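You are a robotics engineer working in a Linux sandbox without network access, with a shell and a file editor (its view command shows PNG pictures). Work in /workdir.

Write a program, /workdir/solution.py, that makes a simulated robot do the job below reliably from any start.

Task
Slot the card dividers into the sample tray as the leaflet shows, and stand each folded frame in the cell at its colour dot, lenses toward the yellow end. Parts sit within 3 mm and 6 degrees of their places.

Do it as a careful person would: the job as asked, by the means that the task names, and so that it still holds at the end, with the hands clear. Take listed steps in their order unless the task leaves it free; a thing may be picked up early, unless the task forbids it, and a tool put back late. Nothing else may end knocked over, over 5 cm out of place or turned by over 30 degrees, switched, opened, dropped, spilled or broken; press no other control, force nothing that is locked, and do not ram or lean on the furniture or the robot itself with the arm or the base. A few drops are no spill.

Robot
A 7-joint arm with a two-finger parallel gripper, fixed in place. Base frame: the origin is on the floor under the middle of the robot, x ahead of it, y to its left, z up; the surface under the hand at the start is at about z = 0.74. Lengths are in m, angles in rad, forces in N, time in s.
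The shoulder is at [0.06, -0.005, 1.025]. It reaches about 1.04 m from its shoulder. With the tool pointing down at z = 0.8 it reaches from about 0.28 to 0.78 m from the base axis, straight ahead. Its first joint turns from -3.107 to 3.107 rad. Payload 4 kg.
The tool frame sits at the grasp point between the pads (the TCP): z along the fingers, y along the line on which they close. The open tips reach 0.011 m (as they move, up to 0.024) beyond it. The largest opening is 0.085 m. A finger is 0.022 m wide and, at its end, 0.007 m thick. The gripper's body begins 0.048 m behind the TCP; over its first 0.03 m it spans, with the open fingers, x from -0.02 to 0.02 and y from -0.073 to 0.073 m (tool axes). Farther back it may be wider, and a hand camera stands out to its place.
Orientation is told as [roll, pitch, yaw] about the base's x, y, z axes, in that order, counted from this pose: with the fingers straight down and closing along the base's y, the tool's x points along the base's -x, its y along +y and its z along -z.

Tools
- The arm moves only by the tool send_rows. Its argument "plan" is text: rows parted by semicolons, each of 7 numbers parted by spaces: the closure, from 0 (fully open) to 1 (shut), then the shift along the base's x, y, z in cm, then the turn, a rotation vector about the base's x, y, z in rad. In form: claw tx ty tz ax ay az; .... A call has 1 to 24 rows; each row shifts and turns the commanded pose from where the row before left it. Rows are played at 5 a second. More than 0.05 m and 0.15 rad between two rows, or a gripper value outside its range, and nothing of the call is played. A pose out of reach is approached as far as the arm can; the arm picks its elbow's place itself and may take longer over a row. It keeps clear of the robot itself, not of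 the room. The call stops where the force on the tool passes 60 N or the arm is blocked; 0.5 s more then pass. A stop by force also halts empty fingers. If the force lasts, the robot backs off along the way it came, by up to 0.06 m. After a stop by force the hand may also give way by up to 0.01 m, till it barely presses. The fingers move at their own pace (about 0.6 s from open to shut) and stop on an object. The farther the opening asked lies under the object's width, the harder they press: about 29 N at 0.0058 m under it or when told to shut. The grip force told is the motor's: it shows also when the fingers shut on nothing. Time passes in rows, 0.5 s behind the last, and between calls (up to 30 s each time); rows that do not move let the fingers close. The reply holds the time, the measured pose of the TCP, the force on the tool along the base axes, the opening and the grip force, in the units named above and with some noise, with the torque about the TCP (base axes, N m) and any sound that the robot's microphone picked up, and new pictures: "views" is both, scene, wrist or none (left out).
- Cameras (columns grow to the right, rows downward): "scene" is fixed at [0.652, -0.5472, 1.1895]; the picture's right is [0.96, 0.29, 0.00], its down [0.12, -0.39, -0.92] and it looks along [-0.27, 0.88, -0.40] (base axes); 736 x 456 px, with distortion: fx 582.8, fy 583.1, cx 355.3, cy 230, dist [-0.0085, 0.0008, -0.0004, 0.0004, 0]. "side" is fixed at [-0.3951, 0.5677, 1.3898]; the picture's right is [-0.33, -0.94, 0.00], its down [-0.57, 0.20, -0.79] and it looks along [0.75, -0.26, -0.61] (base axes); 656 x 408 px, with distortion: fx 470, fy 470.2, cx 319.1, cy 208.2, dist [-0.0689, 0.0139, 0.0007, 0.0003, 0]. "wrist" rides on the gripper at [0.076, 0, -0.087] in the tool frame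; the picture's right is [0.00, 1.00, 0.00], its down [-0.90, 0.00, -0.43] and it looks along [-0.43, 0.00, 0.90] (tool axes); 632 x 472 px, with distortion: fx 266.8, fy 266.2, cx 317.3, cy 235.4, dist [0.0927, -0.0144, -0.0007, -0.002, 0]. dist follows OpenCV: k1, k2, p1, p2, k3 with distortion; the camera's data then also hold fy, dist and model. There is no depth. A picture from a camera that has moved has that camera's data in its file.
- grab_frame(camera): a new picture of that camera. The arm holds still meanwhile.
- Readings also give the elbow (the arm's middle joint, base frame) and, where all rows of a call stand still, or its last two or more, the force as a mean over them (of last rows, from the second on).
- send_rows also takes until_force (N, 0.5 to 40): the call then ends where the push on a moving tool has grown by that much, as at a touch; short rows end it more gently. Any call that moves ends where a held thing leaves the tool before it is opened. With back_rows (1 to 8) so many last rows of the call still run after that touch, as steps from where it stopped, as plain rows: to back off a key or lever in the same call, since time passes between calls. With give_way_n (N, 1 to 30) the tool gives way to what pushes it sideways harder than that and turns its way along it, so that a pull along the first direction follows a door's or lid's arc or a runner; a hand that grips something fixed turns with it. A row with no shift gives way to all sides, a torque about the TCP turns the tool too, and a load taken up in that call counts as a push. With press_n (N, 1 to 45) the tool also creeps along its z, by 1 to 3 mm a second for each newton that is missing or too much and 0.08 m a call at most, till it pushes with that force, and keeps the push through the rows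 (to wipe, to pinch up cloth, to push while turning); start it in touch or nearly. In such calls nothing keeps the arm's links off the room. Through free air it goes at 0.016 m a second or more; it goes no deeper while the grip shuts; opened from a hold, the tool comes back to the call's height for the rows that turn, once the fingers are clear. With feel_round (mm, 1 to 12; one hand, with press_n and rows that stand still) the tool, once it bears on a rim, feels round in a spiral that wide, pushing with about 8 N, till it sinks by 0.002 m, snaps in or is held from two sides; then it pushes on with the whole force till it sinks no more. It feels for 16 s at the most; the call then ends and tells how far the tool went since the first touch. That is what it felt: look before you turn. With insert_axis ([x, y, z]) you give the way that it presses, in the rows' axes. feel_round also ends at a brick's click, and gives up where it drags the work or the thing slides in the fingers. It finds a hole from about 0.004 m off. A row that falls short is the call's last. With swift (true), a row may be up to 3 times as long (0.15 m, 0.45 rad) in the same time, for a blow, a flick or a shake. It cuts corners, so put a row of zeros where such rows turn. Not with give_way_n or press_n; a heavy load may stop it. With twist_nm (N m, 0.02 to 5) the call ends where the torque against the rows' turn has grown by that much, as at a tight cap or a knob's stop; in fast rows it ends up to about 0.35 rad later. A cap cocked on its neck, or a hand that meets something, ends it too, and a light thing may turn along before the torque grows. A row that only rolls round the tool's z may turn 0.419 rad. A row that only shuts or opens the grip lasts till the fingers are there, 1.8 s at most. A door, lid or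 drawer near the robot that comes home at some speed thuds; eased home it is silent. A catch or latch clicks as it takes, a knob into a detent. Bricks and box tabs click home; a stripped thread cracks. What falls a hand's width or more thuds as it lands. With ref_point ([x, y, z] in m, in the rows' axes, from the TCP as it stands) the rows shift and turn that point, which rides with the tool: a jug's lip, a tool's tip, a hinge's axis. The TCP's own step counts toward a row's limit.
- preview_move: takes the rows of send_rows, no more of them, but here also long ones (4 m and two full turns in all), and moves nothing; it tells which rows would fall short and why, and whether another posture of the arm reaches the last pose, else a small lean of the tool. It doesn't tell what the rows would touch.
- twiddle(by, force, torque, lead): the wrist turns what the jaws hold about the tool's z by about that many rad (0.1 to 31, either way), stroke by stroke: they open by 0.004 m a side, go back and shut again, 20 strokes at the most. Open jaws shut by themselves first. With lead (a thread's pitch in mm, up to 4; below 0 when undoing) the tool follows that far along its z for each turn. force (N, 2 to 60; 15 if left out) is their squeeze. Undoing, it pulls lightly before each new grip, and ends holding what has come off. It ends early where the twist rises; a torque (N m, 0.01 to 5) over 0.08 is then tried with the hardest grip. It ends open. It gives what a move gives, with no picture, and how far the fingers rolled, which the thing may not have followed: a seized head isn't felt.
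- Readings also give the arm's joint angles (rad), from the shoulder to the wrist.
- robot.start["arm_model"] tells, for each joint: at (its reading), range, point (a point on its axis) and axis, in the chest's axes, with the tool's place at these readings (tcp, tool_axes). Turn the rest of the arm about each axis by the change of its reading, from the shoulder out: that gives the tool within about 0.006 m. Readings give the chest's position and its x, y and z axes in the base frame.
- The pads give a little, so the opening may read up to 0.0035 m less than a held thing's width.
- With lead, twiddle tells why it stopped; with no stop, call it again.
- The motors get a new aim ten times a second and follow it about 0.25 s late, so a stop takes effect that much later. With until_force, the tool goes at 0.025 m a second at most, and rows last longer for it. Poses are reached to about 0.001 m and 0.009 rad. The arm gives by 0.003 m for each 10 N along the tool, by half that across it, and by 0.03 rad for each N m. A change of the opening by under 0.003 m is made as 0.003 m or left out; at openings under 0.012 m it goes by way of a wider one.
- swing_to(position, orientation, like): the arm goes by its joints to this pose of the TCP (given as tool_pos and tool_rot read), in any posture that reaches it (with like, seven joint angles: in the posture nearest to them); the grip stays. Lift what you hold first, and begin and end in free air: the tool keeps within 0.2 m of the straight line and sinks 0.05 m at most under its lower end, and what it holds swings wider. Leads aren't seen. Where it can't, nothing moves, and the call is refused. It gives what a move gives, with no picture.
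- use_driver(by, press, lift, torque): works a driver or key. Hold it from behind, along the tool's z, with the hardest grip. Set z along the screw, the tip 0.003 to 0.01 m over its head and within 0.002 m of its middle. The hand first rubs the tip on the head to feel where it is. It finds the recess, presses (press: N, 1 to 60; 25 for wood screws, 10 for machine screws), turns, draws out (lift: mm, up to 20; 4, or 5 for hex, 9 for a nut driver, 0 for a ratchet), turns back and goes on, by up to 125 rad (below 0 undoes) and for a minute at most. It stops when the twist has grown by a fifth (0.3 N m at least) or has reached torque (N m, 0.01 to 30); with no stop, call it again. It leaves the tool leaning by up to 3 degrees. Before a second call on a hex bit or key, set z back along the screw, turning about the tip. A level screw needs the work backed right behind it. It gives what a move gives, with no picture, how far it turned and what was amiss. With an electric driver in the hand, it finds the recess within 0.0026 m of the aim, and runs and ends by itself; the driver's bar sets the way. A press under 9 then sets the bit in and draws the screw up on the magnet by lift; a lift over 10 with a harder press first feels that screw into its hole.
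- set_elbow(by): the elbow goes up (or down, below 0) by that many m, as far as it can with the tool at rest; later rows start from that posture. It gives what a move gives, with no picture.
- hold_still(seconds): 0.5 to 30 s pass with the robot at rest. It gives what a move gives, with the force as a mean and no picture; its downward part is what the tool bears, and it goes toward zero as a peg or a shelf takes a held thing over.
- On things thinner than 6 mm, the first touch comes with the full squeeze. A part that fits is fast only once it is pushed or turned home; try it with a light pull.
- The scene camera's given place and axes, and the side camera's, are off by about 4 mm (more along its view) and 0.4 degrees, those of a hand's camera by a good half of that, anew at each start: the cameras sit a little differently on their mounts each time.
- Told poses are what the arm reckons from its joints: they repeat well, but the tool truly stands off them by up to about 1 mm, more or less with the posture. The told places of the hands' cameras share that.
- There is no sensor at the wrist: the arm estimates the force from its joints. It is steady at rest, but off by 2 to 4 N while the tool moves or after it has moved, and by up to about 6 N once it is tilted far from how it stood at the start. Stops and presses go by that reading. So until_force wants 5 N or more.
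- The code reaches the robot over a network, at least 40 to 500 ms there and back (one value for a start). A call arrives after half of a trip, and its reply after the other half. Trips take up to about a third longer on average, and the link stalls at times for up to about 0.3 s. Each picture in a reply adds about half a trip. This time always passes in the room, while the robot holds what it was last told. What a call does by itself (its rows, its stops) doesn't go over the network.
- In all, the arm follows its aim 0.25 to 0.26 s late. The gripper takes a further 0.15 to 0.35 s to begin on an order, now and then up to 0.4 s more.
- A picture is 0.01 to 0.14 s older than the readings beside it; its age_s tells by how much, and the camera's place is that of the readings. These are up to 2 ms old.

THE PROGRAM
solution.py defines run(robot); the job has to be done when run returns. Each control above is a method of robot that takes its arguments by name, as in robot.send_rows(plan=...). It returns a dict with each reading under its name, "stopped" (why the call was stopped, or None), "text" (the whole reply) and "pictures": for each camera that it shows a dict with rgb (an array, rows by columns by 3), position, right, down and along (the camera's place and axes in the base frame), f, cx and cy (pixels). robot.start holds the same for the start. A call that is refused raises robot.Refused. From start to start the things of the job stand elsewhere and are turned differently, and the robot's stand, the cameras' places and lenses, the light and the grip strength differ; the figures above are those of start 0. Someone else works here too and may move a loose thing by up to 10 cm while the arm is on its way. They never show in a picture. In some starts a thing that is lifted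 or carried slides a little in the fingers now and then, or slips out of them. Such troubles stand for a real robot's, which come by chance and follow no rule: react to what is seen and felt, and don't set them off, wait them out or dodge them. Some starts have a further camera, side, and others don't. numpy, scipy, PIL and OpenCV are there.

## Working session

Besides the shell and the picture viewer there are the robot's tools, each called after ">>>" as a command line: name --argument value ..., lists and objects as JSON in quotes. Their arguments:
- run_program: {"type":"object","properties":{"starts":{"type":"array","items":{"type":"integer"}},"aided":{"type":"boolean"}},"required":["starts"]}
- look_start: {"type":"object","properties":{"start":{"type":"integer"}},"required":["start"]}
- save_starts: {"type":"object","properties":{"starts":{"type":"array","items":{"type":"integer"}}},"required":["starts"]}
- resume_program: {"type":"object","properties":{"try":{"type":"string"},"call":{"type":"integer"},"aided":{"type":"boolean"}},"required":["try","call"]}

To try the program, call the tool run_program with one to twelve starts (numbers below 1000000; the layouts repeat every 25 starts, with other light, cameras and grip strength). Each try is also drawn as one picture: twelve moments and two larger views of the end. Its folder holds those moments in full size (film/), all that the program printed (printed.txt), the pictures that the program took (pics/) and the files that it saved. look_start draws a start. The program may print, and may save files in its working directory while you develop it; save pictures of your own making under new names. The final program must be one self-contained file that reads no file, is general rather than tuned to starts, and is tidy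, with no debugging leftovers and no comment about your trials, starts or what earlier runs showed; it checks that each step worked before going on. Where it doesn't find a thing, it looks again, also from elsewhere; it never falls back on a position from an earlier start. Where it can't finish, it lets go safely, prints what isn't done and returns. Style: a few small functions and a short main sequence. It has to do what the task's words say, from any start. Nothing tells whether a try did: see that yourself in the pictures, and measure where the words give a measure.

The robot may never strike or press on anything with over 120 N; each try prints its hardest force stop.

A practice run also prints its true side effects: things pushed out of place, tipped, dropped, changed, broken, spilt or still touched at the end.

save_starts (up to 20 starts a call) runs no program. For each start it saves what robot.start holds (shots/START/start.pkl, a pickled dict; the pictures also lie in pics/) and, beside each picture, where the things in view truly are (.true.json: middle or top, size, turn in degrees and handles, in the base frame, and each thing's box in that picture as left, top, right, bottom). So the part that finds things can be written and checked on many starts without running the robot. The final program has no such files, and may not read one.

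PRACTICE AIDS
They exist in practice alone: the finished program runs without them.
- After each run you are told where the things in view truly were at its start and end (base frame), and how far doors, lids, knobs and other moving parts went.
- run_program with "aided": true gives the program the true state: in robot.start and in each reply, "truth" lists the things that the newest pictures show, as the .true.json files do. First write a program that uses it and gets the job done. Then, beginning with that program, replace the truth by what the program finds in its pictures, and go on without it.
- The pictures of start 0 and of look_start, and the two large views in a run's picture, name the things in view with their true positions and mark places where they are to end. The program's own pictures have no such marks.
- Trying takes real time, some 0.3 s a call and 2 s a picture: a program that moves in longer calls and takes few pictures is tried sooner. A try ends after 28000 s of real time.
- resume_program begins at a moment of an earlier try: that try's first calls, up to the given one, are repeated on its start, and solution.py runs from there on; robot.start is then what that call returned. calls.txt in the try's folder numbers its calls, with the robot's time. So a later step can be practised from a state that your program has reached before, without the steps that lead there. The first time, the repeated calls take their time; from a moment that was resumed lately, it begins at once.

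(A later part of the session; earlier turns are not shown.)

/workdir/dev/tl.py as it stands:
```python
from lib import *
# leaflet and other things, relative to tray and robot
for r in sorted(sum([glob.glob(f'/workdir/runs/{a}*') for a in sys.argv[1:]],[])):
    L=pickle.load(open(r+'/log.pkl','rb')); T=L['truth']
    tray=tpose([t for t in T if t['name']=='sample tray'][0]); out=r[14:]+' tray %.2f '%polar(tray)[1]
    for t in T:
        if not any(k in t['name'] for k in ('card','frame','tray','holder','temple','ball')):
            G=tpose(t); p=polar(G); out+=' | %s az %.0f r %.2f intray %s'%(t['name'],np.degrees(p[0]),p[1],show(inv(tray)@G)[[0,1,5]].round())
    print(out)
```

>>> run_program --starts '[4,5,6,7,8,9,10,11,12,13,14,19]' --aided true

```text
start 4: the program ran to its end; ended at 437 s after 299 calls; force stops 0; side effects: none; picture: runs/011_start4/film.png
truly, at the start (base frame, m): sample tray middle [0.415, 0.36, 0.75], turned -46.0 degrees; long card divider middle [0.273, 0.181, 0.758], turned -41.0 degrees; long card divider middle [0.298, 0.21, 0.758], turned -41.0 degrees; short card divider middle [0.172, 0.628, 0.758], turned 66.0 degrees; short card divider middle [0.205, 0.613, 0.758], turned 66.0 degrees; short card divider middle [0.238, 0.599, 0.758], turned 66.0 degrees; short card divider middle [0.271, 0.584, 0.758], turned 66.0 degrees; short card divider middle [0.303, 0.569, 0.758], turned 66.0 degrees; sample frame middle [0.655, 0.162, 0.761], turned -140.0 degrees; sample frame middle [0.483, 0.083, 0.761], turned -120.0 degrees; sample frame middle [0.773, 0.132, 0.761], turned -170.0 degrees; sample frame middle [0.723, -0.032, 0.761], turned -123.0 degrees; sample frame middle [0.613, 0.214, 0.761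], turned -137.0 degrees; sample frame middle [0.552, -0.031, 0.761], turned -151.0 degrees; long divider holder middle [0.286, 0.196, 0.746], turned -41.0 degrees; right temple middle [0.614, 0.207, 0.766], turned to 0.0 degrees (shut 0.0, open 90.0)
truly, at the end (base frame, m): sample tray middle [0.415, 0.36, 0.75], turned -46.0 degrees; long card divider middle [0.368, 0.311, 0.758], turned -46.0 degrees; long card divider middle [0.475, 0.414, 0.758], turned -46.0 degrees; short card divider middle [0.353, 0.434, 0.758], turned 44.0 degrees; short card divider middle [0.387, 0.398, 0.758], turned 44.0 degrees; short card divider middle [0.422, 0.362, 0.758], turned 44.0 degrees; short card divider middle [0.456, 0.327, 0.758], turned 44.0 degrees; short card divider middle [0.49, 0.291, 0.758], turned 44.0 degrees; sample frame middle [0.332, 0.458, 0.765], turned -136.0 degrees; sample frame middle [0.367, 0.422, 0.765], turned -136.0 degrees; sample frame middle [0.4, 0.385, 0.765], turned -137.0 degrees; sample frame middle [0.435, 0.35, 0.765], turned -136.0 degrees; sample frame middle [0.473, 0.316, 0.765], turned -136.0 degrees; sample frame middle [0.503, 0.277, 0.765], turned -136.0 degrees; left temple middle [0.413, 0.377, 0.77], turned to 8.0 degrees (shut 8.0, open 90.0); right temple middle [0.436, 0.343, 0.77], turned to 0.0 degrees (shut 0.0, open 90.0)
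truly, parts that move: right temple turns from 0 (shut) to 90 (open) degrees: 0 at the start, 0 to 0 on the way, 0 at the end; left temple turns from 8 (shut) to 90 (open) degrees: 8 at the start, 8 to 8 on the way, 8 at the end
276 66 pink: it is not at its place
inserts 7 pics 74 calls 299 time 436.5

start 5: the program ran to its end; ended at 502 s after 314 calls; force stops 0; side effects: none; picture: runs/011_start5/film.png
truly, at the start (base frame, m): sample tray middle [0.377, 0.348, 0.75], turned -43.0 degrees; long card divider middle [0.283, 0.193, 0.758], turned -42.0 degrees; long card divider middle [0.309, 0.221, 0.758], turned -42.0 degrees; short card divider middle [0.167, 0.656, 0.758], turned 12.0 degrees; short card divider middle [0.175, 0.62, 0.758], turned 12.0 degrees; short card divider middle [0.183, 0.585, 0.758], turned 12.0 degrees; short card divider middle [0.19, 0.55, 0.758], turned 12.0 degrees; short card divider middle [0.198, 0.515, 0.758], turned 12.0 degrees; sample frame middle [0.713, 0.354, 0.761], turned 44.0 degrees; sample frame middle [0.469, 0.089, 0.761], turned -130.0 degrees; sample frame middle [0.765, 0.052, 0.761], turned -126.0 degrees; sample frame middle [0.65, 0.138, 0.761], turned 120.0 degrees; sample frame middle [0.563, 0.218, 0.761], turned 47.0 degrees; sample frame middle [0.527, 0.036, 0.761], turned -121.0 degrees; left temple middle [0.542, 0.03, 0.766], turned to 8.0 degrees (shut 8.0, open 90.0); right temple middle [0.53, 0.03, 0.766], turned to 0.0 degrees (shut 0.0, open 90.0)
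truly, at the end (base frame, m): sample tray middle [0.377, 0.348, 0.75], turned -43.0 degrees; long card divider middle [0.333, 0.296, 0.758], turned -43.0 degrees; long card divider middle [0.434, 0.405, 0.758], turned -43.0 degrees; short card divider middle [0.311, 0.418, 0.758], turned 47.0 degrees; short card divider middle [0.347, 0.384, 0.758], turned 47.0 degrees; short card divider middle [0.384, 0.35, 0.758], turned 47.0 degrees; short card divider middle [0.42, 0.316, 0.758], turned 47.0 degrees; short card divider middle [0.456, 0.283, 0.758], turned 47.0 degrees; sample frame middle [0.288, 0.44, 0.765], turned -133.0 degrees; sample frame middle [0.325, 0.405, 0.765], turned -132.0 degrees; sample frame middle [0.362, 0.372, 0.765], turned -133.0 degrees; sample frame middle [0.397, 0.337, 0.765], turned -132.0 degrees; sample frame middle [0.433, 0.303, 0.765], turned -133.0 degrees; sample frame middle [0.469, 0.268, 0.765], turned -133.0 degrees; left temple middle [0.375, 0.364, 0.77], turned to 8.0 degrees (shut 8.0, open 90.0); right temple middle [0.399, 0.331, 0.77], turned to 0.0 degrees (shut 0.0, open 90.0)
truly, parts that move: left temple turns from 8 (shut) to 90 (open) degrees: 8 at the start, 8 to 8 on the way, 8 at the end; right temple turns from 0 (shut) to 90 (open) degrees: 0 at the start, 0 to 0 on the way, 0 at the end
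272 67 SEARCH ['green'] 0
307 80 green: it is not at its place
inserts 7 pics 84 calls 314 time 501.3

start 6: the program ran to its end; ended at 577 s after 355 calls; force stops 0; side effects: none; picture: runs/011_start6/film.png
truly, at the start (base frame, m): sample tray middle [0.447, 0.312, 0.75], turned -43.0 degrees; long card divider middle [0.278, 0.175, 0.758], turned -40.0 degrees; long card divider middle [0.302, 0.204, 0.758], turned -40.0 degrees; short card divider middle [0.176, 0.561, 0.758], turned 54.0 degrees; short card divider middle [0.205, 0.54, 0.758], turned 54.0 degrees; short card divider middle [0.234, 0.519, 0.758], turned 54.0 degrees; short card divider middle [0.264, 0.498, 0.758], turned 54.0 degrees; short card divider middle [0.293, 0.477, 0.758], turned 54.0 degrees; sample frame middle [0.619, 0.082, 0.761], turned -133.0 degrees; sample frame middle [0.517, 0.104, 0.761], turned 37.0 degrees; sample frame middle [0.915, 0.129, 0.761], turned -33.0 degrees; sample frame middle [0.71, -0.033, 0.761], turned -113.0 degrees; sample frame middle [0.677, 0.228, 0.761], turned 24.0 degrees; sample frame middle [0.671, 0.032, 0.761], turned 39.0 degrees; right temple middle [0.517, 0.11, 0.766], turned to 0.0 degrees (shut 0.0, open 90.0); left temple middle [0.505, 0.114, 0.766], turned to 8.0 degrees (shut 8.0, open 90.0)
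truly, at the end (base frame, m): sample tray middle [0.447, 0.312, 0.75], turned -43.0 degrees; long card divider middle [0.404, 0.261, 0.758], turned -43.0 degrees; long card divider middle [0.505, 0.369, 0.758], turned -43.0 degrees; short card divider middle [0.382, 0.382, 0.758], turned 47.0 degrees; short card divider middle [0.418, 0.349, 0.758], turned 47.0 degrees; short card divider middle [0.454, 0.315, 0.758], turned 47.0 degrees; short card divider middle [0.263, 0.498, 0.758], turned 54.0 degrees; short card divider middle [0.527, 0.247, 0.758], turned 47.0 degrees; sample frame middle [0.36, 0.405, 0.765], turned -133.0 degrees; sample frame middle [0.397, 0.37, 0.765], turned -132.0 degrees; sample frame middle [0.435, 0.335, 0.765], turned -132.0 degrees; sample frame middle [0.468, 0.303, 0.765], turned -132.0 degrees; sample frame middle [0.504, 0.269, 0.765], turned -132.0 degrees; sample frame middle [0.54, 0.236, 0.765], turned -132.0 degrees; left temple middle [0.448, 0.327, 0.77], turned to 8.0 degrees (shut 8.0, open 90.0); right temple middle [0.436, 0.328, 0.77], turned to 0.0 degrees (shut 0.0, open 90.0)
truly, parts that move: right temple turns from 0 (shut) to 90 (open) degrees: 0 at the start, 0 to 0 on the way, 0 at the end; left temple turns from 8 (shut) to 90 (open) degrees: 8 at the start, 8 to 8 on the way, 8 at the end; right temple turns from 0 (shut) to 90 (open) degrees: 0 at the start, 0 to 0 on the way, 0 at the end; right temple turns from 0 (shut) to 90 (open) degrees: 0 at the start, 0 to 0 on the way, 0 at the end; left temple turns from 8 (shut) to 90 (open) degrees: 8 at the start, 8 to 8 on the way, 8 at the end; left temple turns from 8 (shut) to 90 (open) degrees: 8 at the start, 8 to 8 on the way, 8 at the end
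195 47 short divider 4: it slipped out of the fingers
220 55 SEARCH ['black'] 0
273 72 red: it is not at its place
296 78 brown: it is not at its place
inserts 9 pics 94 calls 355 time 576.6

start 7: the program ran to its end; ended at 497 s after 281 calls; force stops 0; side effects: none; picture: runs/011_start7/film.png
truly, at the start (base frame, m): sample tray middle [0.416, 0.391, 0.75], turned -65.0 degrees; long card divider middle [0.26, 0.203, 0.758], turned -38.0 degrees; long card divider middle [0.284, 0.233, 0.758], turned -38.0 degrees; short card divider middle [0.194, 0.705, 0.758], turned 38.0 degrees; short card divider middle [0.216, 0.676, 0.758], turned 38.0 degrees; short card divider middle [0.238, 0.648, 0.758], turned 38.0 degrees; short card divider middle [0.26, 0.619, 0.758], turned 38.0 degrees; short card divider middle [0.282, 0.591, 0.758], turned 38.0 degrees; sample frame middle [0.731, 0.243, 0.761], turned -162.0 degrees; sample frame middle [0.434, 0.092, 0.761], turned -130.0 degrees; sample frame middle [0.81, 0.202, 0.761], turned -126.0 degrees; sample frame middle [0.61, 0.002, 0.761], turned -116.0 degrees; sample frame middle [0.543, 0.206, 0.761], turned 42.0 degrees; sample frame middle [0.501, 0.041, 0.761], turned -150.0 degrees; long divider holder middle [0.272, 0.218, 0.746], turned -38.0 degrees; steel test ball middle [0.106, 0.415, 0.752], turned -73.0 degrees
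truly, at the end (base frame, m): sample tray middle [0.416, 0.391, 0.75], turned -65.0 degrees; long card divider middle [0.356, 0.36, 0.758], turned -65.0 degrees; long card divider middle [0.49, 0.422, 0.758], turned -65.0 degrees; short card divider middle [0.382, 0.48, 0.758], turned 25.0 degrees; short card divider middle [0.402, 0.435, 0.758], turned 25.0 degrees; short card divider middle [0.423, 0.391, 0.758], turned 25.0 degrees; short card divider middle [0.444, 0.346, 0.758], turned 25.0 degrees; short card divider middle [0.465, 0.301, 0.758], turned 25.0 degrees; sample frame middle [0.369, 0.51, 0.765], turned -155.0 degrees; sample frame middle [0.389, 0.465, 0.765], turned -155.0 degrees; sample frame middle [0.411, 0.42, 0.765], turned -155.0 degrees; sample frame middle [0.607, 0.03, 0.747], turned -109.0 degrees; sample frame middle [0.452, 0.33, 0.765], turned -155.0 degrees; sample frame middle [0.472, 0.284, 0.765], turned -155.0 degrees; left temple middle [0.42, 0.408, 0.77], turned to 8.0 degrees (shut 8.0, open 90.0); right temple middle [0.409, 0.414, 0.77], turned to 0.0 degrees (shut 0.0, open 90.0)
truly, parts that move: right temple turns from 0 (shut) to 90 (open) degrees: 0 at the start, 0 to 0 on the way, 0 at the end; left temple turns from 8 (shut) to 90 (open) degrees: 8 at the start, 8 to 8 on the way, 8 at the end
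240 59 blue: it slipped out of the fingers
TILTED sample frame [0.607, 0.03, 0.747] -109.0 90 [0.74, 0.753]
TILTED sample frame [0.607, 0.03, 0.747] -109.0 90 [0.74, 0.753]
inserts 7 pics 71 calls 281 time 495.8

start 8: the program ran to its end; ended at 557 s after 373 calls; force stops 0; side effects: none; picture: runs/011_start8/film.png
truly, at the start (base frame, m): sample tray middle [0.534, 0.312, 0.75], turned -44.0 degrees; long card divider middle [0.38, 0.175, 0.758], turned -41.0 degrees; long card divider middle [0.404, 0.204, 0.758], turned -41.0 degrees; short card divider middle [0.287, 0.585, 0.758], turned 38.0 degrees; short card divider middle [0.309, 0.557, 0.758], turned 38.0 degrees; short card divider middle [0.331, 0.528, 0.758], turned 38.0 degrees; short card divider middle [0.353, 0.5, 0.758], turned 38.0 degrees; short card divider middle [0.375, 0.472, 0.758], turned 38.0 degrees; sample frame middle [0.83, 0.153, 0.761], turned -145.0 degrees; sample frame middle [0.589, 0.085, 0.761], turned 48.0 degrees; sample frame middle [0.88, 0.06, 0.761], turned -12.0 degrees; sample frame middle [0.778, -0.12, 0.761], turned 38.0 degrees; sample frame middle [0.713, 0.18, 0.761], turned -111.0 degrees; sample frame middle [0.705, -0.001, 0.761], turned -179.0 degrees; steel test ball middle [0.269, 0.37, 0.752], turned -51.0 degrees; odds tin middle [0.269, 0.37, 0.749], turned -51.0 degrees
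truly, at the end (base frame, m): sample tray middle [0.535, 0.312, 0.75], turned -44.0 degrees; long card divider middle [0.49, 0.261, 0.758], turned -44.0 degrees; long card divider middle [0.594, 0.368, 0.758], turned -44.0 degrees; short card divider middle [0.471, 0.383, 0.758], turned 46.0 degrees; short card divider middle [0.506, 0.348, 0.758], turned 46.0 degrees; short card divider middle [0.542, 0.314, 0.758], turned 46.0 degrees; short card divider middle [0.578, 0.279, 0.758], turned 46.0 degrees; short card divider middle [0.613, 0.245, 0.758], turned 46.0 degrees; sample frame middle [0.447, 0.404, 0.765], turned -134.0 degrees; sample frame middle [0.483, 0.372, 0.765], turned -134.0 degrees; sample frame middle [0.518, 0.336, 0.765], turned -133.0 degrees; sample frame middle [0.554, 0.303, 0.765], turned -134.0 degrees; sample frame middle [0.591, 0.268, 0.765], turned -134.0 degrees; sample frame middle [0.705, -0.001, 0.761], turned -179.0 degrees; right temple middle [0.519, 0.33, 0.77], turned to 0.0 degrees (shut 0.0, open 90.0); left temple middle [0.531, 0.328, 0.77], turned to 8.0 degrees (shut 8.0, open 90.0)
truly, parts that move: left temple turns from 8 (shut) to 90 (open) degrees: 8 at the start, 8 to 8 on the way, 8 at the end; right temple turns from 0 (shut) to 90 (open) degrees: 0 at the start, 0 to 0 on the way, 0 at the end; right temple turns from 0 (shut) to 90 (open) degrees: 0 at the start, 0 to 0 on the way, 0 at the end; right temple turns from 0 (shut) to 90 (open) degrees: 0 at the start, 0 to 0 on the way, 0 at the end
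300 70 SEARCH ['green'] 0
322 80 SEARCH ['green'] 1
344 90 SEARCH ['green'] 2
366 100 green: the green was not found
inserts 8 pics 104 calls 373 time 556.5

start 9: the program ran to its end; ended at 477 s after 344 calls; force stops 0; side effects: none; picture: runs/011_start9/film.png
truly, at the start (base frame, m): sample tray middle [0.38, 0.388, 0.75], turned -42.0 degrees; long card divider middle [0.24, 0.207, 0.758], turned -47.0 degrees; long card divider middle [0.268, 0.233, 0.758], turned -47.0 degrees; short card divider middle [0.111, 0.666, 0.758], turned 54.0 degrees; short card divider middle [0.14, 0.645, 0.758], turned 54.0 degrees; short card divider middle [0.169, 0.624, 0.758], turned 54.0 degrees; short card divider middle [0.199, 0.603, 0.758], turned 54.0 degrees; short card divider middle [0.228, 0.582, 0.758], turned 54.0 degrees; sample frame middle [0.633, 0.186, 0.761], turned 88.0 degrees; sample frame middle [0.45, 0.114, 0.761], turned -139.0 degrees; sample frame middle [0.724, 0.131, 0.761], turned -120.0 degrees; sample frame middle [0.591, -0.065, 0.761], turned 11.0 degrees; sample frame middle [0.573, 0.258, 0.761], turned -135.0 degrees; sample frame middle [0.511, 0.053, 0.761], turned 57.0 degrees; right temple middle [0.45, 0.108, 0.766], turned to 0.0 degrees (shut 0.0, open 90.0); left temple middle [0.462, 0.105, 0.766], turned to 8.0 degrees (shut 8.0, open 90.0)
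truly, at the end (base frame, m): sample tray middle [0.38, 0.387, 0.75], turned -42.0 degrees; long card divider middle [0.337, 0.335, 0.758], turned 138.0 degrees; long card divider middle [0.267, 0.234, 0.758], turned -47.0 degrees; short card divider middle [0.312, 0.457, 0.758], turned 49.0 degrees; short card divider middle [0.349, 0.424, 0.758], turned 49.0 degrees; short card divider middle [0.386, 0.391, 0.758], turned 49.0 degrees; short card divider middle [0.424, 0.357, 0.758], turned 48.0 degrees; short card divider middle [0.459, 0.324, 0.758], turned 49.0 degrees; sample frame middle [0.291, 0.479, 0.765], turned -132.0 degrees; sample frame middle [0.327, 0.444, 0.765], turned -132.0 degrees; sample frame middle [0.364, 0.412, 0.765], turned -132.0 degrees; sample frame middle [0.4, 0.378, 0.765], turned -132.0 degrees; sample frame middle [0.441, 0.347, 0.765], turned -133.0 degrees; sample frame middle [0.474, 0.311, 0.765], turned -132.0 degrees; left temple middle [0.378, 0.404, 0.77], turned to 8.0 degrees (shut 8.0, open 90.0); right temple middle [0.402, 0.372, 0.77], turned to 0.0 degrees (shut 0.0, open 90.0)
truly, parts that move: right temple turns from 0 (shut) to 90 (open) degrees: 0 at the start, 0 to 0 on the way, 0 at the end; left temple turns from 8 (shut) to 90 (open) degrees: 8 at the start, 8 to 8 on the way, 8 at the end; left temple turns from 8 (shut) to 90 (open) degrees: 8 at the start, 8 to 8 on the way, 8 at the end; left temple turns from 8 (shut) to 90 (open) degrees: 8 at the start, 8 to 8 on the way, 8 at the end
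36 13 long divider 1: it slipped out of the fingers
175 50 SEARCH ['red'] 0
217 64 SEARCH ['brown'] 0
278 82 SEARCH ['pink'] 0
316 95 pink: it is not at its place
inserts 6 pics 103 calls 344 time 476.5

start 10: the program ran to its end; ended at 539 s after 319 calls; force stops 0; side effects: none; picture: runs/011_start10/film.png
truly, at the start (base frame, m): sample tray middle [0.556, -0.029, 0.75], turned -88.0 degrees; long card divider middle [0.345, -0.019, 0.758], turned -103.0 degrees; long card divider middle [0.382, -0.028, 0.758], turned -103.0 degrees; short card divider middle [0.638, 0.326, 0.758], turned -19.0 degrees; short card divider middle [0.627, 0.292, 0.758], turned -19.0 degrees; short card divider middle [0.615, 0.258, 0.758], turned -19.0 degrees; short card divider middle [0.603, 0.224, 0.758], turned -19.0 degrees; short card divider middle [0.592, 0.19, 0.758], turned -19.0 degrees; sample frame middle [0.655, -0.351, 0.761], turned 174.0 degrees; sample frame middle [0.378, -0.268, 0.761], turned -151.0 degrees; sample frame middle [0.731, -0.471, 0.761], turned -119.0 degrees; sample frame middle [0.506, -0.496, 0.761], turned 76.0 degrees; sample frame middle [0.684, -0.273, 0.761], turned -164.0 degrees; sample frame middle [0.479, -0.37, 0.761], turned -163.0 degrees; long divider holder middle [0.364, -0.024, 0.746], turned -103.0 degrees; right temple middle [0.377, -0.274, 0.766], turned to 0.0 degrees (shut 0.0, open 90.0)
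truly, at the end (base frame, m): sample tray middle [0.556, -0.029, 0.75], turned -88.0 degrees; long card divider middle [0.488, -0.034, 0.758], turned 92.0 degrees; long card divider middle [0.637, -0.029, 0.758], turned 92.0 degrees; short card divider middle [0.559, 0.067, 0.758], turned 2.0 degrees; short card divider middle [0.561, 0.017, 0.758], turned 2.0 degrees; short card divider middle [0.563, -0.032, 0.758], turned 2.0 degrees; short card divider middle [0.564, -0.082, 0.758], turned 2.0 degrees; short card divider middle [0.566, -0.131, 0.758], turned 2.0 degrees; sample frame middle [0.559, 0.099, 0.765], turned -178.0 degrees; sample frame middle [0.56, 0.049, 0.765], turned -178.0 degrees; sample frame middle [0.563, -0.002, 0.765], turned -178.0 degrees; sample frame middle [0.564, -0.05, 0.765], turned -178.0 degrees; sample frame middle [0.567, -0.099, 0.765], turned -178.0 degrees; sample frame middle [0.566, -0.149, 0.765], turned -177.0 degrees; left temple middle [0.566, -0.017, 0.77], turned to 8.0 degrees (shut 8.0, open 90.0); right temple middle [0.56, -0.056, 0.77], turned to 0.0 degrees (shut 0.0, open 90.0)
truly, parts that move: right temple turns from 0 (shut) to 90 (open) degrees: 0 at the start, 0 to 0 on the way, 0 at the end; left temple turns from 8 (shut) to 90 (open) degrees: 8 at the start, 8 to 8 on the way, 8 at the end; right temple turns from 0 (shut) to 90 (open) degrees: 0 at the start, 0 to 0 on the way, 0 at the end; right temple turns from 0 (shut) to 90 (open) degrees: 0 at the start, 0 to 0 on the way, 0 at the end
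260 61 brown: it is not at its place
inserts 8 pics 77 calls 319 time 538.0

start 11: the program ran to its end; ended at 612 s after 373 calls; force stops 0; side effects: none; picture: runs/011_start11/film.png
truly, at the start (base frame, m): sample tray middle [0.444, 0.421, 0.75], turned -51.0 degrees; long card divider middle [0.301, 0.25, 0.758], turned -45.0 degrees; long card divider middle [0.328, 0.277, 0.758], turned -45.0 degrees; short card divider middle [0.158, 0.634, 0.758], turned 45.0 degrees; short card divider middle [0.184, 0.608, 0.758], turned 45.0 degrees; short card divider middle [0.209, 0.582, 0.758], turned 45.0 degrees; short card divider middle [0.234, 0.557, 0.758], turned 45.0 degrees; short card divider middle [0.26, 0.531, 0.758], turned 45.0 degrees; sample frame middle [0.704, 0.251, 0.761], turned 66.0 degrees; sample frame middle [0.52, 0.159, 0.761], turned -115.0 degrees; sample frame middle [0.899, 0.156, 0.761], turned 177.0 degrees; sample frame middle [0.691, -0.001, 0.761], turned -154.0 degrees; sample frame middle [0.613, 0.287, 0.761], turned 51.0 degrees; sample frame middle [0.622, 0.03, 0.761], turned 59.0 degrees; long divider holder middle [0.315, 0.264, 0.746], turned -45.0 degrees; steel test ball middle [0.103, 0.425, 0.752], turned -44.0 degrees
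truly, at the end (base frame, m): sample tray middle [0.444, 0.421, 0.75], turned -51.0 degrees; long card divider middle [0.393, 0.376, 0.758], turned 129.0 degrees; long card divider middle [0.509, 0.469, 0.758], turned 129.0 degrees; short card divider middle [0.39, 0.5, 0.758], turned 39.0 degrees; short card divider middle [0.42, 0.461, 0.758], turned 39.0 degrees; short card divider middle [0.451, 0.422, 0.758], turned 39.0 degrees; short card divider middle [0.482, 0.383, 0.758], turned 39.0 degrees; short card divider middle [0.513, 0.345, 0.758], turned 39.0 degrees; sample frame middle [0.374, 0.527, 0.765], turned -140.0 degrees; sample frame middle [0.52, 0.159, 0.761], turned -115.0 degrees; sample frame middle [0.431, 0.447, 0.765], turned -141.0 degrees; sample frame middle [0.464, 0.409, 0.765], turned -141.0 degrees; sample frame middle [0.494, 0.371, 0.765], turned -141.0 degrees; sample frame middle [0.525, 0.331, 0.765], turned -141.0 degrees; right temple middle [0.464, 0.402, 0.77], turned to 0.0 degrees (shut 0.0, open 90.0); right temple middle [0.432, 0.441, 0.77], turned to 0.2 degrees (shut 0.0, open 90.0)
truly, parts that move: right temple turns from 0 (shut) to 90 (open) degrees: 0 at the start, 0 to 0.2 on the way, 0 at the end; left temple turns from 8 (shut) to 90 (open) degrees: 8 at the start, 8 to 8 on the way, 8 at the end; right temple turns from 0 (shut) to 90 (open) degrees: 0 at the start, 0 to 0 on the way, 0 at the end; right temple turns from 0 (shut) to 90 (open) degrees: 0.2 at the start, 0.2 to 0.2 on the way, 0.2 at the end
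223 53 black: it is not at its place
230 56 SEARCH ['red'] 0
252 66 SEARCH ['red'] 1
275 76 SEARCH ['red'] 2
297 86 red: the red was not found
inserts 8 pics 106 calls 373 time 611.9

start 12: the program ran to its end; ended at 409 s after 292 calls; force stops 0; side effects: none; picture: runs/011_start12/film.png
truly, at the start (base frame, m): sample tray middle [0.438, 0.426, 0.75], turned -44.0 degrees; long card divider middle [0.295, 0.246, 0.758], turned -45.0 degrees; long card divider middle [0.322, 0.273, 0.758], turned -45.0 degrees; short card divider middle [0.172, 0.632, 0.758], turned 43.0 degrees; short card divider middle [0.197, 0.605, 0.758], turned 43.0 degrees; short card divider middle [0.221, 0.579, 0.758], turned 43.0 degrees; short card divider middle [0.246, 0.552, 0.758], turned 43.0 degrees; short card divider middle [0.27, 0.526, 0.758], turned 43.0 degrees; sample frame middle [0.723, 0.166, 0.761], turned 41.0 degrees; sample frame middle [0.518, 0.179, 0.761], turned -148.0 degrees; sample frame middle [0.808, 0.14, 0.761], turned -148.0 degrees; sample frame middle [0.768, -0.054, 0.761], turned -133.0 degrees; sample frame middle [0.659, 0.263, 0.761], turned 17.0 degrees; sample frame middle [0.596, -0.007, 0.761], turned -38.0 degrees; steel test ball middle [0.107, 0.468, 0.752], turned -45.0 degrees; odds tin middle [0.107, 0.468, 0.749], turned -45.0 degrees
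truly, at the end (base frame, m): sample tray middle [0.437, 0.426, 0.75], turned -45.0 degrees; long card divider middle [0.392, 0.375, 0.758], turned 135.0 degrees; long card divider middle [0.496, 0.481, 0.758], turned 135.0 degrees; short card divider middle [0.373, 0.497, 0.758], turned 45.0 degrees; short card divider middle [0.408, 0.462, 0.758], turned 45.0 degrees; short card divider middle [0.444, 0.427, 0.758], turned 45.0 degrees; short card divider middle [0.479, 0.393, 0.758], turned 45.0 degrees; short card divider middle [0.514, 0.358, 0.758], turned 45.0 degrees; sample frame middle [0.352, 0.518, 0.765], turned -135.0 degrees; sample frame middle [0.387, 0.484, 0.765], turned -134.0 degrees; sample frame middle [0.422, 0.449, 0.765], turned -135.0 degrees; sample frame middle [0.458, 0.416, 0.765], turned -135.0 degrees; sample frame middle [0.496, 0.382, 0.765], turned -135.0 degrees; sample frame middle [0.528, 0.346, 0.765], turned -134.0 degrees; right temple middle [0.459, 0.409, 0.77], turned to 0.0 degrees (shut 0.0, open 90.0); right temple middle [0.423, 0.443, 0.77], turned to 0.0 degrees (shut 0.0, open 90.0)
truly, parts that move: right temple turns from 0 (shut) to 90 (open) degrees: 0 at the start, 0 to 0 on the way, 0 at the end; left temple turns from 8 (shut) to 90 (open) degrees: 8 at the start, 8 to 8 on the way, 8 at the end; right temple turns from 0 (shut) to 90 (open) degrees: 0 at the start, 0 to 0 on the way, 0 at the end; right temple turns from 0 (shut) to 90 (open) degrees: 0 at the start, 0 to 0 on the way, 0 at the end
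264 66 pink: it is not at its place
inserts 7 pics 74 calls 292 time 408.9

start 13: the program ran to its end; ended at 604 s after 388 calls; force stops 1, the hardest at 60 N; side effects: none; picture: runs/011_start13/film.png
truly, at the start (base frame, m): sample tray middle [0.416, 0.476, 0.75], turned -35.0 degrees; long card divider middle [0.215, 0.333, 0.758], turned -52.0 degrees; long card divider middle [0.245, 0.356, 0.758], turned -52.0 degrees; short card divider middle [0.117, 0.771, 0.758], turned 41.0 degrees; short card divider middle [0.141, 0.744, 0.758], turned 41.0 degrees; short card divider middle [0.165, 0.717, 0.758], turned 41.0 degrees; short card divider middle [0.189, 0.69, 0.758], turned 41.0 degrees; short card divider middle [0.212, 0.663, 0.758], turned 41.0 degrees; sample frame middle [0.693, 0.249, 0.761], turned 107.0 degrees; sample frame middle [0.444, 0.182, 0.761], turned -138.0 degrees; sample frame middle [0.757, 0.15, 0.761], turned -116.0 degrees; sample frame middle [0.562, 0.096, 0.761], turned -169.0 degrees; sample frame middle [0.594, 0.313, 0.761], turned 25.0 degrees; sample frame middle [0.472, 0.149, 0.761], turned -127.0 degrees; right temple middle [0.445, 0.175, 0.766], turned to 0.0 degrees (shut 0.0, open 90.0); left temple middle [0.456, 0.172, 0.766], turned to 8.0 degrees (shut 8.0, open 90.0)
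truly, at the end (base frame, m): sample tray middle [0.416, 0.476, 0.75], turned -35.0 degrees; long card divider middle [0.379, 0.419, 0.758], turned 145.0 degrees; long card divider middle [0.464, 0.54, 0.758], turned 145.0 degrees; short card divider middle [0.341, 0.536, 0.758], turned 55.0 degrees; short card divider middle [0.382, 0.508, 0.758], turned 55.0 degrees; short card divider middle [0.422, 0.479, 0.758], turned 55.0 degrees; short card divider middle [0.462, 0.451, 0.758], turned 55.0 degrees; short card divider middle [0.503, 0.423, 0.758], turned 55.0 degrees; sample frame middle [0.316, 0.555, 0.765], turned -125.0 degrees; sample frame middle [0.359, 0.525, 0.765], turned -128.0 degrees; sample frame middle [0.757, 0.15, 0.761], turned -116.0 degrees; sample frame middle [0.437, 0.47, 0.765], turned -125.0 degrees; sample frame middle [0.475, 0.439, 0.765], turned -124.0 degrees; sample frame middle [0.518, 0.413, 0.765], turned -125.0 degrees; right temple middle [0.439, 0.464, 0.77], turned to 0.0 degrees (shut 0.0, open 90.0); left temple middle [0.451, 0.464, 0.77], turned to 8.0 degrees (shut 8.0, open 90.0)
truly, parts that move: right temple turns from 0 (shut) to 90 (open) degrees: 0 at the start, 0 to 0.9 on the way, 0 at the end; left temple turns from 8 (shut) to 90 (open) degrees: 8 at the start, 8 to 8 on the way, 8 at the end
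225 54 red: it is not at its place
232 57 SEARCH ['brown'] 0
254 67 SEARCH ['brown'] 1
277 77 SEARCH ['brown'] 2
299 87 brown: the brown was not found
339 97 pink: it is not at its place
347 100 SEARCH ['green'] 0
inserts 7 pics 115 calls 388 time 603.5

start 14: the program ran to its end; ended at 513 s after 277 calls; force stops 0; side effects: none; picture: runs/011_start14/film.png
truly, at the start (base frame, m): sample tray middle [0.393, 0.507, 0.75], turned -58.0 degrees; long card divider middle [0.211, 0.329, 0.758], turned -44.0 degrees; long card divider middle [0.237, 0.356, 0.758], turned -44.0 degrees; short card divider middle [0.092, 0.738, 0.758], turned 36.0 degrees; short card divider middle [0.114, 0.709, 0.758], turned 36.0 degrees; short card divider middle [0.135, 0.68, 0.758], turned 36.0 degrees; short card divider middle [0.156, 0.651, 0.758], turned 36.0 degrees; short card divider middle [0.177, 0.622, 0.758], turned 36.0 degrees; sample frame middle [0.623, 0.262, 0.761], turned -131.0 degrees; sample frame middle [0.431, 0.229, 0.761], turned -146.0 degrees; sample frame middle [0.79, 0.308, 0.761], turned 127.0 degrees; sample frame middle [0.595, 0.072, 0.761], turned 19.0 degrees; sample frame middle [0.629, 0.399, 0.761], turned -102.0 degrees; sample frame middle [0.513, 0.11, 0.761], turned -150.0 degrees; steel test ball middle [0.032, 0.506, 0.752], turned -30.0 degrees; odds tin middle [0.032, 0.506, 0.749], turned -30.0 degrees
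truly, at the end (base frame, m): sample tray middle [0.393, 0.507, 0.75], turned -58.0 degrees; long card divider middle [0.271, 0.37, 0.75], turned 124.0 degrees; long card divider middle [0.463, 0.547, 0.758], turned 122.0 degrees; short card divider middle [0.348, 0.593, 0.758], turned 31.0 degrees; short card divider middle [0.374, 0.55, 0.758], turned 32.0 degrees; short card divider middle [0.4, 0.508, 0.758], turned 31.0 degrees; short card divider middle [0.426, 0.466, 0.758], turned 31.0 degrees; short card divider middle [0.452, 0.425, 0.758], turned 31.0 degrees; sample frame middle [0.333, 0.619, 0.765], turned -148.0 degrees; sample frame middle [0.358, 0.577, 0.765], turned -148.0 degrees; sample frame middle [0.383, 0.534, 0.765], turned -148.0 degrees; sample frame middle [0.409, 0.492, 0.765], turned -148.0 degrees; sample frame middle [0.435, 0.45, 0.765], turned -148.0 degrees; sample frame middle [0.461, 0.407, 0.765], turned -148.0 degrees; right temple middle [0.409, 0.485, 0.77], turned to 0.0 degrees (shut 0.0, open 90.0); right temple middle [0.435, 0.444, 0.77], turned to 0.1 degrees (shut 0.0, open 90.0)
truly, parts that move: right temple turns from 0 (shut) to 90 (open) degrees: 0 at the start, 0 to 0.1 on the way, 0 at the end; left temple turns from 8 (shut) to 90 (open) degrees: 8 at the start, 8 to 8 on the way, 8 at the end; right temple turns from 0 (shut) to 90 (open) degrees: 0 at the start, 0 to 0 on the way, 0 at the end; right temple turns from 0 (shut) to 90 (open) degrees: 0.1 at the start, 0.1 to 0.1 on the way, 0.1 at the end
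58 18 long divider 2: it slipped out of the fingers
TILTED long card divider [0.271, 0.37, 0.75] 124.0 101 [0.74, 0.759]
TILTED long card divider [0.271, 0.37, 0.75] 124.0 101 [0.74, 0.759]
inserts 7 pics 71 calls 277 time 512.5

start 19: the program ran to its end; ended at 508 s after 315 calls; force stops 0; side effects: none; picture: runs/011_start19/film.png
truly, at the start (base frame, m): sample tray middle [0.587, 0.464, 0.75], turned -54.0 degrees; long card divider middle [0.433, 0.307, 0.758], turned -38.0 degrees; long card divider middle [0.457, 0.337, 0.758], turned -38.0 degrees; short card divider middle [0.255, 0.672, 0.758], turned 43.0 degrees; short card divider middle [0.28, 0.646, 0.758], turned 43.0 degrees; short card divider middle [0.304, 0.62, 0.758], turned 43.0 degrees; short card divider middle [0.329, 0.593, 0.758], turned 43.0 degrees; short card divider middle [0.354, 0.567, 0.758], turned 43.0 degrees; sample frame middle [0.744, 0.315, 0.761], turned -122.0 degrees; sample frame middle [0.629, 0.189, 0.761], turned 46.0 degrees; sample frame middle [0.892, 0.14, 0.761], turned -24.0 degrees; sample frame middle [0.746, -0.006, 0.761], turned -35.0 degrees; sample frame middle [0.779, 0.247, 0.761], turned 36.0 degrees; sample frame middle [0.68, 0.128, 0.761], turned 67.0 degrees; left temple middle [0.616, 0.197, 0.766], turned to 8.0 degrees (shut 8.0, open 90.0); long divider holder middle [0.445, 0.322, 0.746], turned -38.0 degrees
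truly, at the end (base frame, m): sample tray middle [0.587, 0.464, 0.75], turned -54.0 degrees; long card divider middle [0.534, 0.421, 0.758], turned -54.0 degrees; long card divider middle [0.654, 0.508, 0.758], turned -54.0 degrees; short card divider middle [0.536, 0.545, 0.758], turned 36.0 degrees; short card divider middle [0.565, 0.505, 0.758], turned 36.0 degrees; short card divider middle [0.594, 0.465, 0.758], turned 36.0 degrees; short card divider middle [0.623, 0.425, 0.758], turned 36.0 degrees; short card divider middle [0.652, 0.384, 0.758], turned 36.0 degrees; sample frame middle [0.518, 0.571, 0.765], turned -144.0 degrees; sample frame middle [0.548, 0.53, 0.765], turned -144.0 degrees; sample frame middle [0.578, 0.487, 0.765], turned -143.0 degrees; sample frame middle [0.746, -0.006, 0.761], turned -35.0 degrees; sample frame middle [0.779, 0.247, 0.761], turned 36.0 degrees; sample frame middle [0.68, 0.128, 0.761], turned 67.0 degrees; right temple middle [0.548, 0.523, 0.77], turned to 0.0 degrees (shut 0.0, open 90.0); right temple middle [0.518, 0.564, 0.77], turned to 0.0 degrees (shut 0.0, open 90.0)
truly, parts that move: left temple turns from 8 (shut) to 90 (open) degrees: 8 at the start, 8 to 8 on the way, 8 at the end; right temple turns from 0 (shut) to 90 (open) degrees: 0 at the start, 0 to 0.1 on the way, 0 at the end; left temple turns from 8 (shut) to 90 (open) degrees: 8 at the start, 8 to 8 on the way, 8 at the end; left temple turns from 8 (shut) to 90 (open) degrees: 8 at the start, 8 to 8 on the way, 8 at the end; left temple turns from 8 (shut) to 90 (open) degrees: 8 at the start, 8 to 8 on the way, 8 at the end; right temple turns from 0 (shut) to 90 (open) degrees: 0 at the start, 0 to 0 on the way, 0 at the end; right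 temple turns from 0 (shut) to 90 (open) degrees: 0 at the start, 0 to 0 on the way, 0 at the end
234 59 SEARCH ['blue'] 0
267 69 blue: the fingers missed it
287 72 pink: the fingers missed it
307 75 green: the fingers missed it
inserts 7 pics 79 calls 315 time 507.7
```

```bash
cd /workdir/dev; python3 tl.py 011 | sed 's/| odds tin[^|]*//' ; cd ..; grep -h "take_frame/visit" runs/011_*/log.txt | awk '$5<0.5 || $6<0.3' | cut -c1-160 | head -30; echo; grep -n "PRINT red" -B14 runs/011_start13/log.txt | cut -c1-200; grep "PRINT blue: the f" -B5 -A4 runs/011_start19/log.txt | cut -c1-200
```

```text
011_start10 tray 0.50  | leaflet az -7 r 0.82 intray [ 83. 310.  -1.]
011_start11 tray 0.58  
011_start12 tray 0.58  | leaflet az 36 r 0.86 intray [163. 272. -12.]
011_start13 tray 0.60  | leaflet az 50 r 0.86 intray [ 49. 257. -18.] 
011_start14 tray 0.61  | leaflet az 49 r 0.90 intray [-11. 308.   9.]
011_start19 tray 0.71  | leaflet az 38 r 0.96 intray [ 27. 256.  13.] 
011_start4 tray 0.51  | leaflet az 41 r 0.83 intray [ 56. 319.  -3.]
011_start5 tray 0.48  | leaflet az 53 r 0.84 intray [-88. 353.  -6.] 
011_start6 tray 0.50  | leaflet az 48 r 0.72 intray [-85. 221.  -4.] 
011_start7 tray 0.53  | leaflet az 56 r 0.83 intray [-234.  217.   25.]
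011_start8 tray 0.58  | leaflet az 33 r 0.87 intray [ 61. 283.   8.] 
011_start9 tray 0.51  | leaflet az 49 r 0.75 intray [  0. 241.  -4.] 
285 68 place_frame/take_frame/visit pink 0.80 0.29 341 d [ 0.9   0.4   0.4  -0.11 -0.01 -0.21] true -0.9 -0.4 -0.4 yaw 0.2 tilt 0
230 56 place_frame/take_frame/visit red 0.90 0.20 389 d [ 0.22  0.5   0.33 -0.08 -0.02  0.02] true -0.2 -0.5 -0.3 yaw -0.0 tilt 0
252 66 place_frame/take_frame/visit red 0.91 0.20 384 d [-0.01  0.47  0.38 -0.09 -0.01  0.03] true 0.0 -0.5 -0.4 yaw -0.0 tilt 0
275 76 place_frame/take_frame/visit red 0.90 0.20 386 d [ 0.    0.49  0.4  -0.08 -0.01  0.04] true -0.0 -0.5 -0.4 yaw -0.0 tilt 0
297 86 place_frame/take_frame/visit red 0.90 0.20 386 d [ 0.12  0.38  0.27 -0.09 -0.01  0.02] true -0.1 -0.4 -0.3 yaw -0.0 tilt 0
232 57 place_frame/take_frame/visit brown 0.89 0.20 379 d [ 0.24  0.56  0.11 -0.14 -0.02  0.03] true -0.2 -0.6 -0.1 yaw -0.0 tilt 0
254 67 place_frame/take_frame/visit brown 0.87 0.00 370 d [ 0.26  0.72  0.18 -0.14 -0.01  0.04] true -0.3 -0.7 -0.2 yaw -0.0 tilt 0
277 77 place_frame/take_frame/visit brown 0.88 0.20 370 d [ 0.08  0.52  0.11 -0.13 -0.01  0.03] true -0.1 -0.5 -0.1 yaw -0.0 tilt 0
299 87 place_frame/take_frame/visit brown 0.89 0.20 379 d [ 0.39  0.5   0.13 -0.14 -0.01  0.06] true -0.4 -0.5 -0.1 yaw -0.1 tilt 0
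347 100 place_frame/take_frame/visit green 0.25 0.00 107 d [ 0.69 -0.23 -0.04  0.02 -0.   -2.6 ] true -0.2 -2.0 0.0 yaw -10.4 tilt 0
234 59 place_frame/take_frame/visit blue 1.00 0.00 2 d [-0.02 -0.16 -0.   -0.    0.    0.23] true 0.0 0.2 0.0 yaw -0.2 tilt 0
204 51 place_frame/take_frame/visit red 0.84 0.29 369 d [-0.06  0.02  0.63 -0.1  -0.02 -0.21] true 0.1 -0.0 -0.6 yaw 0.2 tilt 0
220 55 place_frame/take_frame/visit brown 0.83 0.29 363 d [ 0.44  0.39  0.53 -0.13 -0.01  0.36] true -0.4 -0.4 -0.5 yaw -0.4 tilt 0
272 67 place_frame/take_frame/visit green 0.67 0.14 290 d [ 0.84  0.59  0.26 -0.01 -0.01 -0.37] true -0.8 -0.6 -0.3 yaw 0.4 tilt 0
220 55 place_frame/take_frame/visit black 0.79 0.20 333 d [ 0.6  -0.47 -0.04 -0.03 -0.02 -0.26] true -0.6 0.5 0.0 yaw 0.3 tilt 0
300 70 place_frame/take_frame/visit green 0.62 0.00 269 d [ 0.56 -0.62  0.14 -0.06 -0.   -0.01] true -0.6 0.6 -0.1 yaw 0.0 tilt 0
322 80 place_frame/take_frame/visit green 0.60 0.00 261 d [ 0.32 -0.58  0.16 -0.07 -0.    0.02] true -0.3 0.6 -0.2 yaw -0.0 tilt 0
344 90 place_frame/take_frame/visit green 0.60 0.00 260 d [ 0.52 -0.61  0.2  -0.06  0.    0.  ] true -0.5 0.6 -0.2 yaw -0.0 tilt 0
366 100 place_frame/take_frame/visit green 0.61 0.00 262 d [ 0.43 -0.79  0.24 -0.07 -0.    0.01] true -0.4 0.8 -0.2 yaw -0.0 tilt 0
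175 50 place_frame/take_frame/visit red 0.85 0.20 370 d [ 0.8  -0.22  0.51 -0.12 -0.01  0.01] true -0.8 0.2 -0.5 yaw -0.0 tilt 0
217 64 place_frame/take_frame/visit brown 0.84 0.00 363 d [-0.13  0.46  0.28 -0.12 -0.02 -0.11] true 0.1 -0.5 -0.3 yaw 0.1 tilt 0
278 82 place_frame/take_frame/visit pink 0.87 0.20 380 d [-0.13  0.24  0.62 -0.13 -0.02  0.35] true 0.1 -0.2 -0.6 yaw -0.4 tilt 0

106-198 49 place_frame/feel z 52.2 F [-0.9, 0.8, 2.8] w 23.6 None 
107-202 50 place_frame/visit tray 0.96 0.93 336 d [-0.38 -0.13  0.39 -0.07  0.04  0.04] true -0.3 -0.1 -0.4 yaw -0.2 tilt 0
108-202 50 place_frame black 0.79 0.78 326 d [-0.63 -0.06 -0.36 -0.11 -0.03  0.06] true -0.1 0.1 0.4 yaw -0.3 tilt 0
109-205 51 place_frame/take_frame/visit red 0.90 0.80 382 d [ 0.36  0.9   0.32 -0.1  -0.01 -0.45] true -0.3 -0.9 -0.3 yaw 0.5 tilt 0
110-207 51 place_frame/take_frame/trim z 56.6 F [-3.0, 0.8, 0.2] w 42.3 stopped in row 2: the force on the tool passed its limit at 60 N (the readings are from after the stop); the c 
111-214 51 place_frame/take_frame/grip/open_to z 48.6 F [-1.8, 0.4, 4.1] w 28.4 None 
112-216 52 place_frame/take_frame/held_frame red 0.42 0.67 91 d [-3.62  1.49 -2.49 -4.54  9.07  1.54] true 5.3 2.6 -10.9 yaw -1.9 tilt 16
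113-216 52 place_frame/take_frame/held_frame red 0.31 0.60 68 d [-3.17  0.56 -3.46 -3.36  8.55 -0.14] true 4.5 3.5 -10.0 yaw 0.0 tilt 16
114-218 53 place_frame/visit tray 0.92 0.94 199 d [ 0.02 -0.57  0.16  0.02  0.01  0.01] true -0.3 0.4 -0.2 yaw -0.2 tilt 0
115-218 53 place_frame/held_frame red 0.39 0.60 78 d [ 1.96  0.86 -0.04 -1.9  -2.17  2.11] true -0.0 1.0 -21.0 yaw -4.2 tilt 14
116-218 53 place_frame/held_frame red 0.40 0.40 79 d [ 3.64 -1.38  0.64 -6.25 -2.64  2.54] true -2.0 1.0 -21.2 yaw -4.4 tilt 14
117-221 53 place_frame/feel z 68.0 F [-0.7, -0.1, 0.6] w 5.2 stopped in row 8: the force on the tool changed by as much as was asked; the commanded pose now lies on the ro 
118-225 54 place_frame/visit tray 0.83 0.75 291 d [-0.5   0.21  0.33 -0.07  0.02 -0.05] true 0.2 0.2 -0.3 yaw -0.2 tilt 0
119-225 54 place_frame red 0.16 0.14 68 d [ 4.08  1.29  0.1   0.   -0.    1.9 ] true -4.1 2.7 -0.1 yaw -6.1 tilt 0
120:225 54 PRINT red: it is not at its place
234 59 place_frame/take_frame/visit blue 1.00 0.00 2 d [-0.02 -0.16 -0.   -0.    0.    0.23] true 0.0 0.2 0.0 yaw -0.2 tilt 0
234 59 PRINT SEARCH ['blue'] 0
256 69 place_frame/take_frame/visit blue 0.77 0.55 287 d [-1.47  0.08  0.04 -0.04  0.01  0.21] true 1.5 -0.1 -0.0 yaw -0.2 tilt 0
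265 69 place_frame/take_frame/grip/open_to z 149.8 F [1.4, -1.0, 1.3] w 0.0 None 
266 69 place_frame/take_frame/grip/open_to z 149.6 F [1.3, -1.0, 1.3] w 41.6 None 
267 69 PRINT blue: the fingers missed it
276 72 place_frame/take_frame/visit pink 0.86 0.72 420 d [ 1.77 -0.6  -0.06 -0.    0.    0.31] true -1.8 0.6 0.1 yaw -0.3 tilt 0
285 72 place_frame/take_frame/grip/open_to z 243.4 F [-1.6, 1.0, -0.8] w 0.0 None 
286 72 place_frame/take_frame/grip/open_to z 243.6 F [-1.7, 1.1, -0.7] w 42.2 None 
287 72 PRINT pink: the fingers missed it
```

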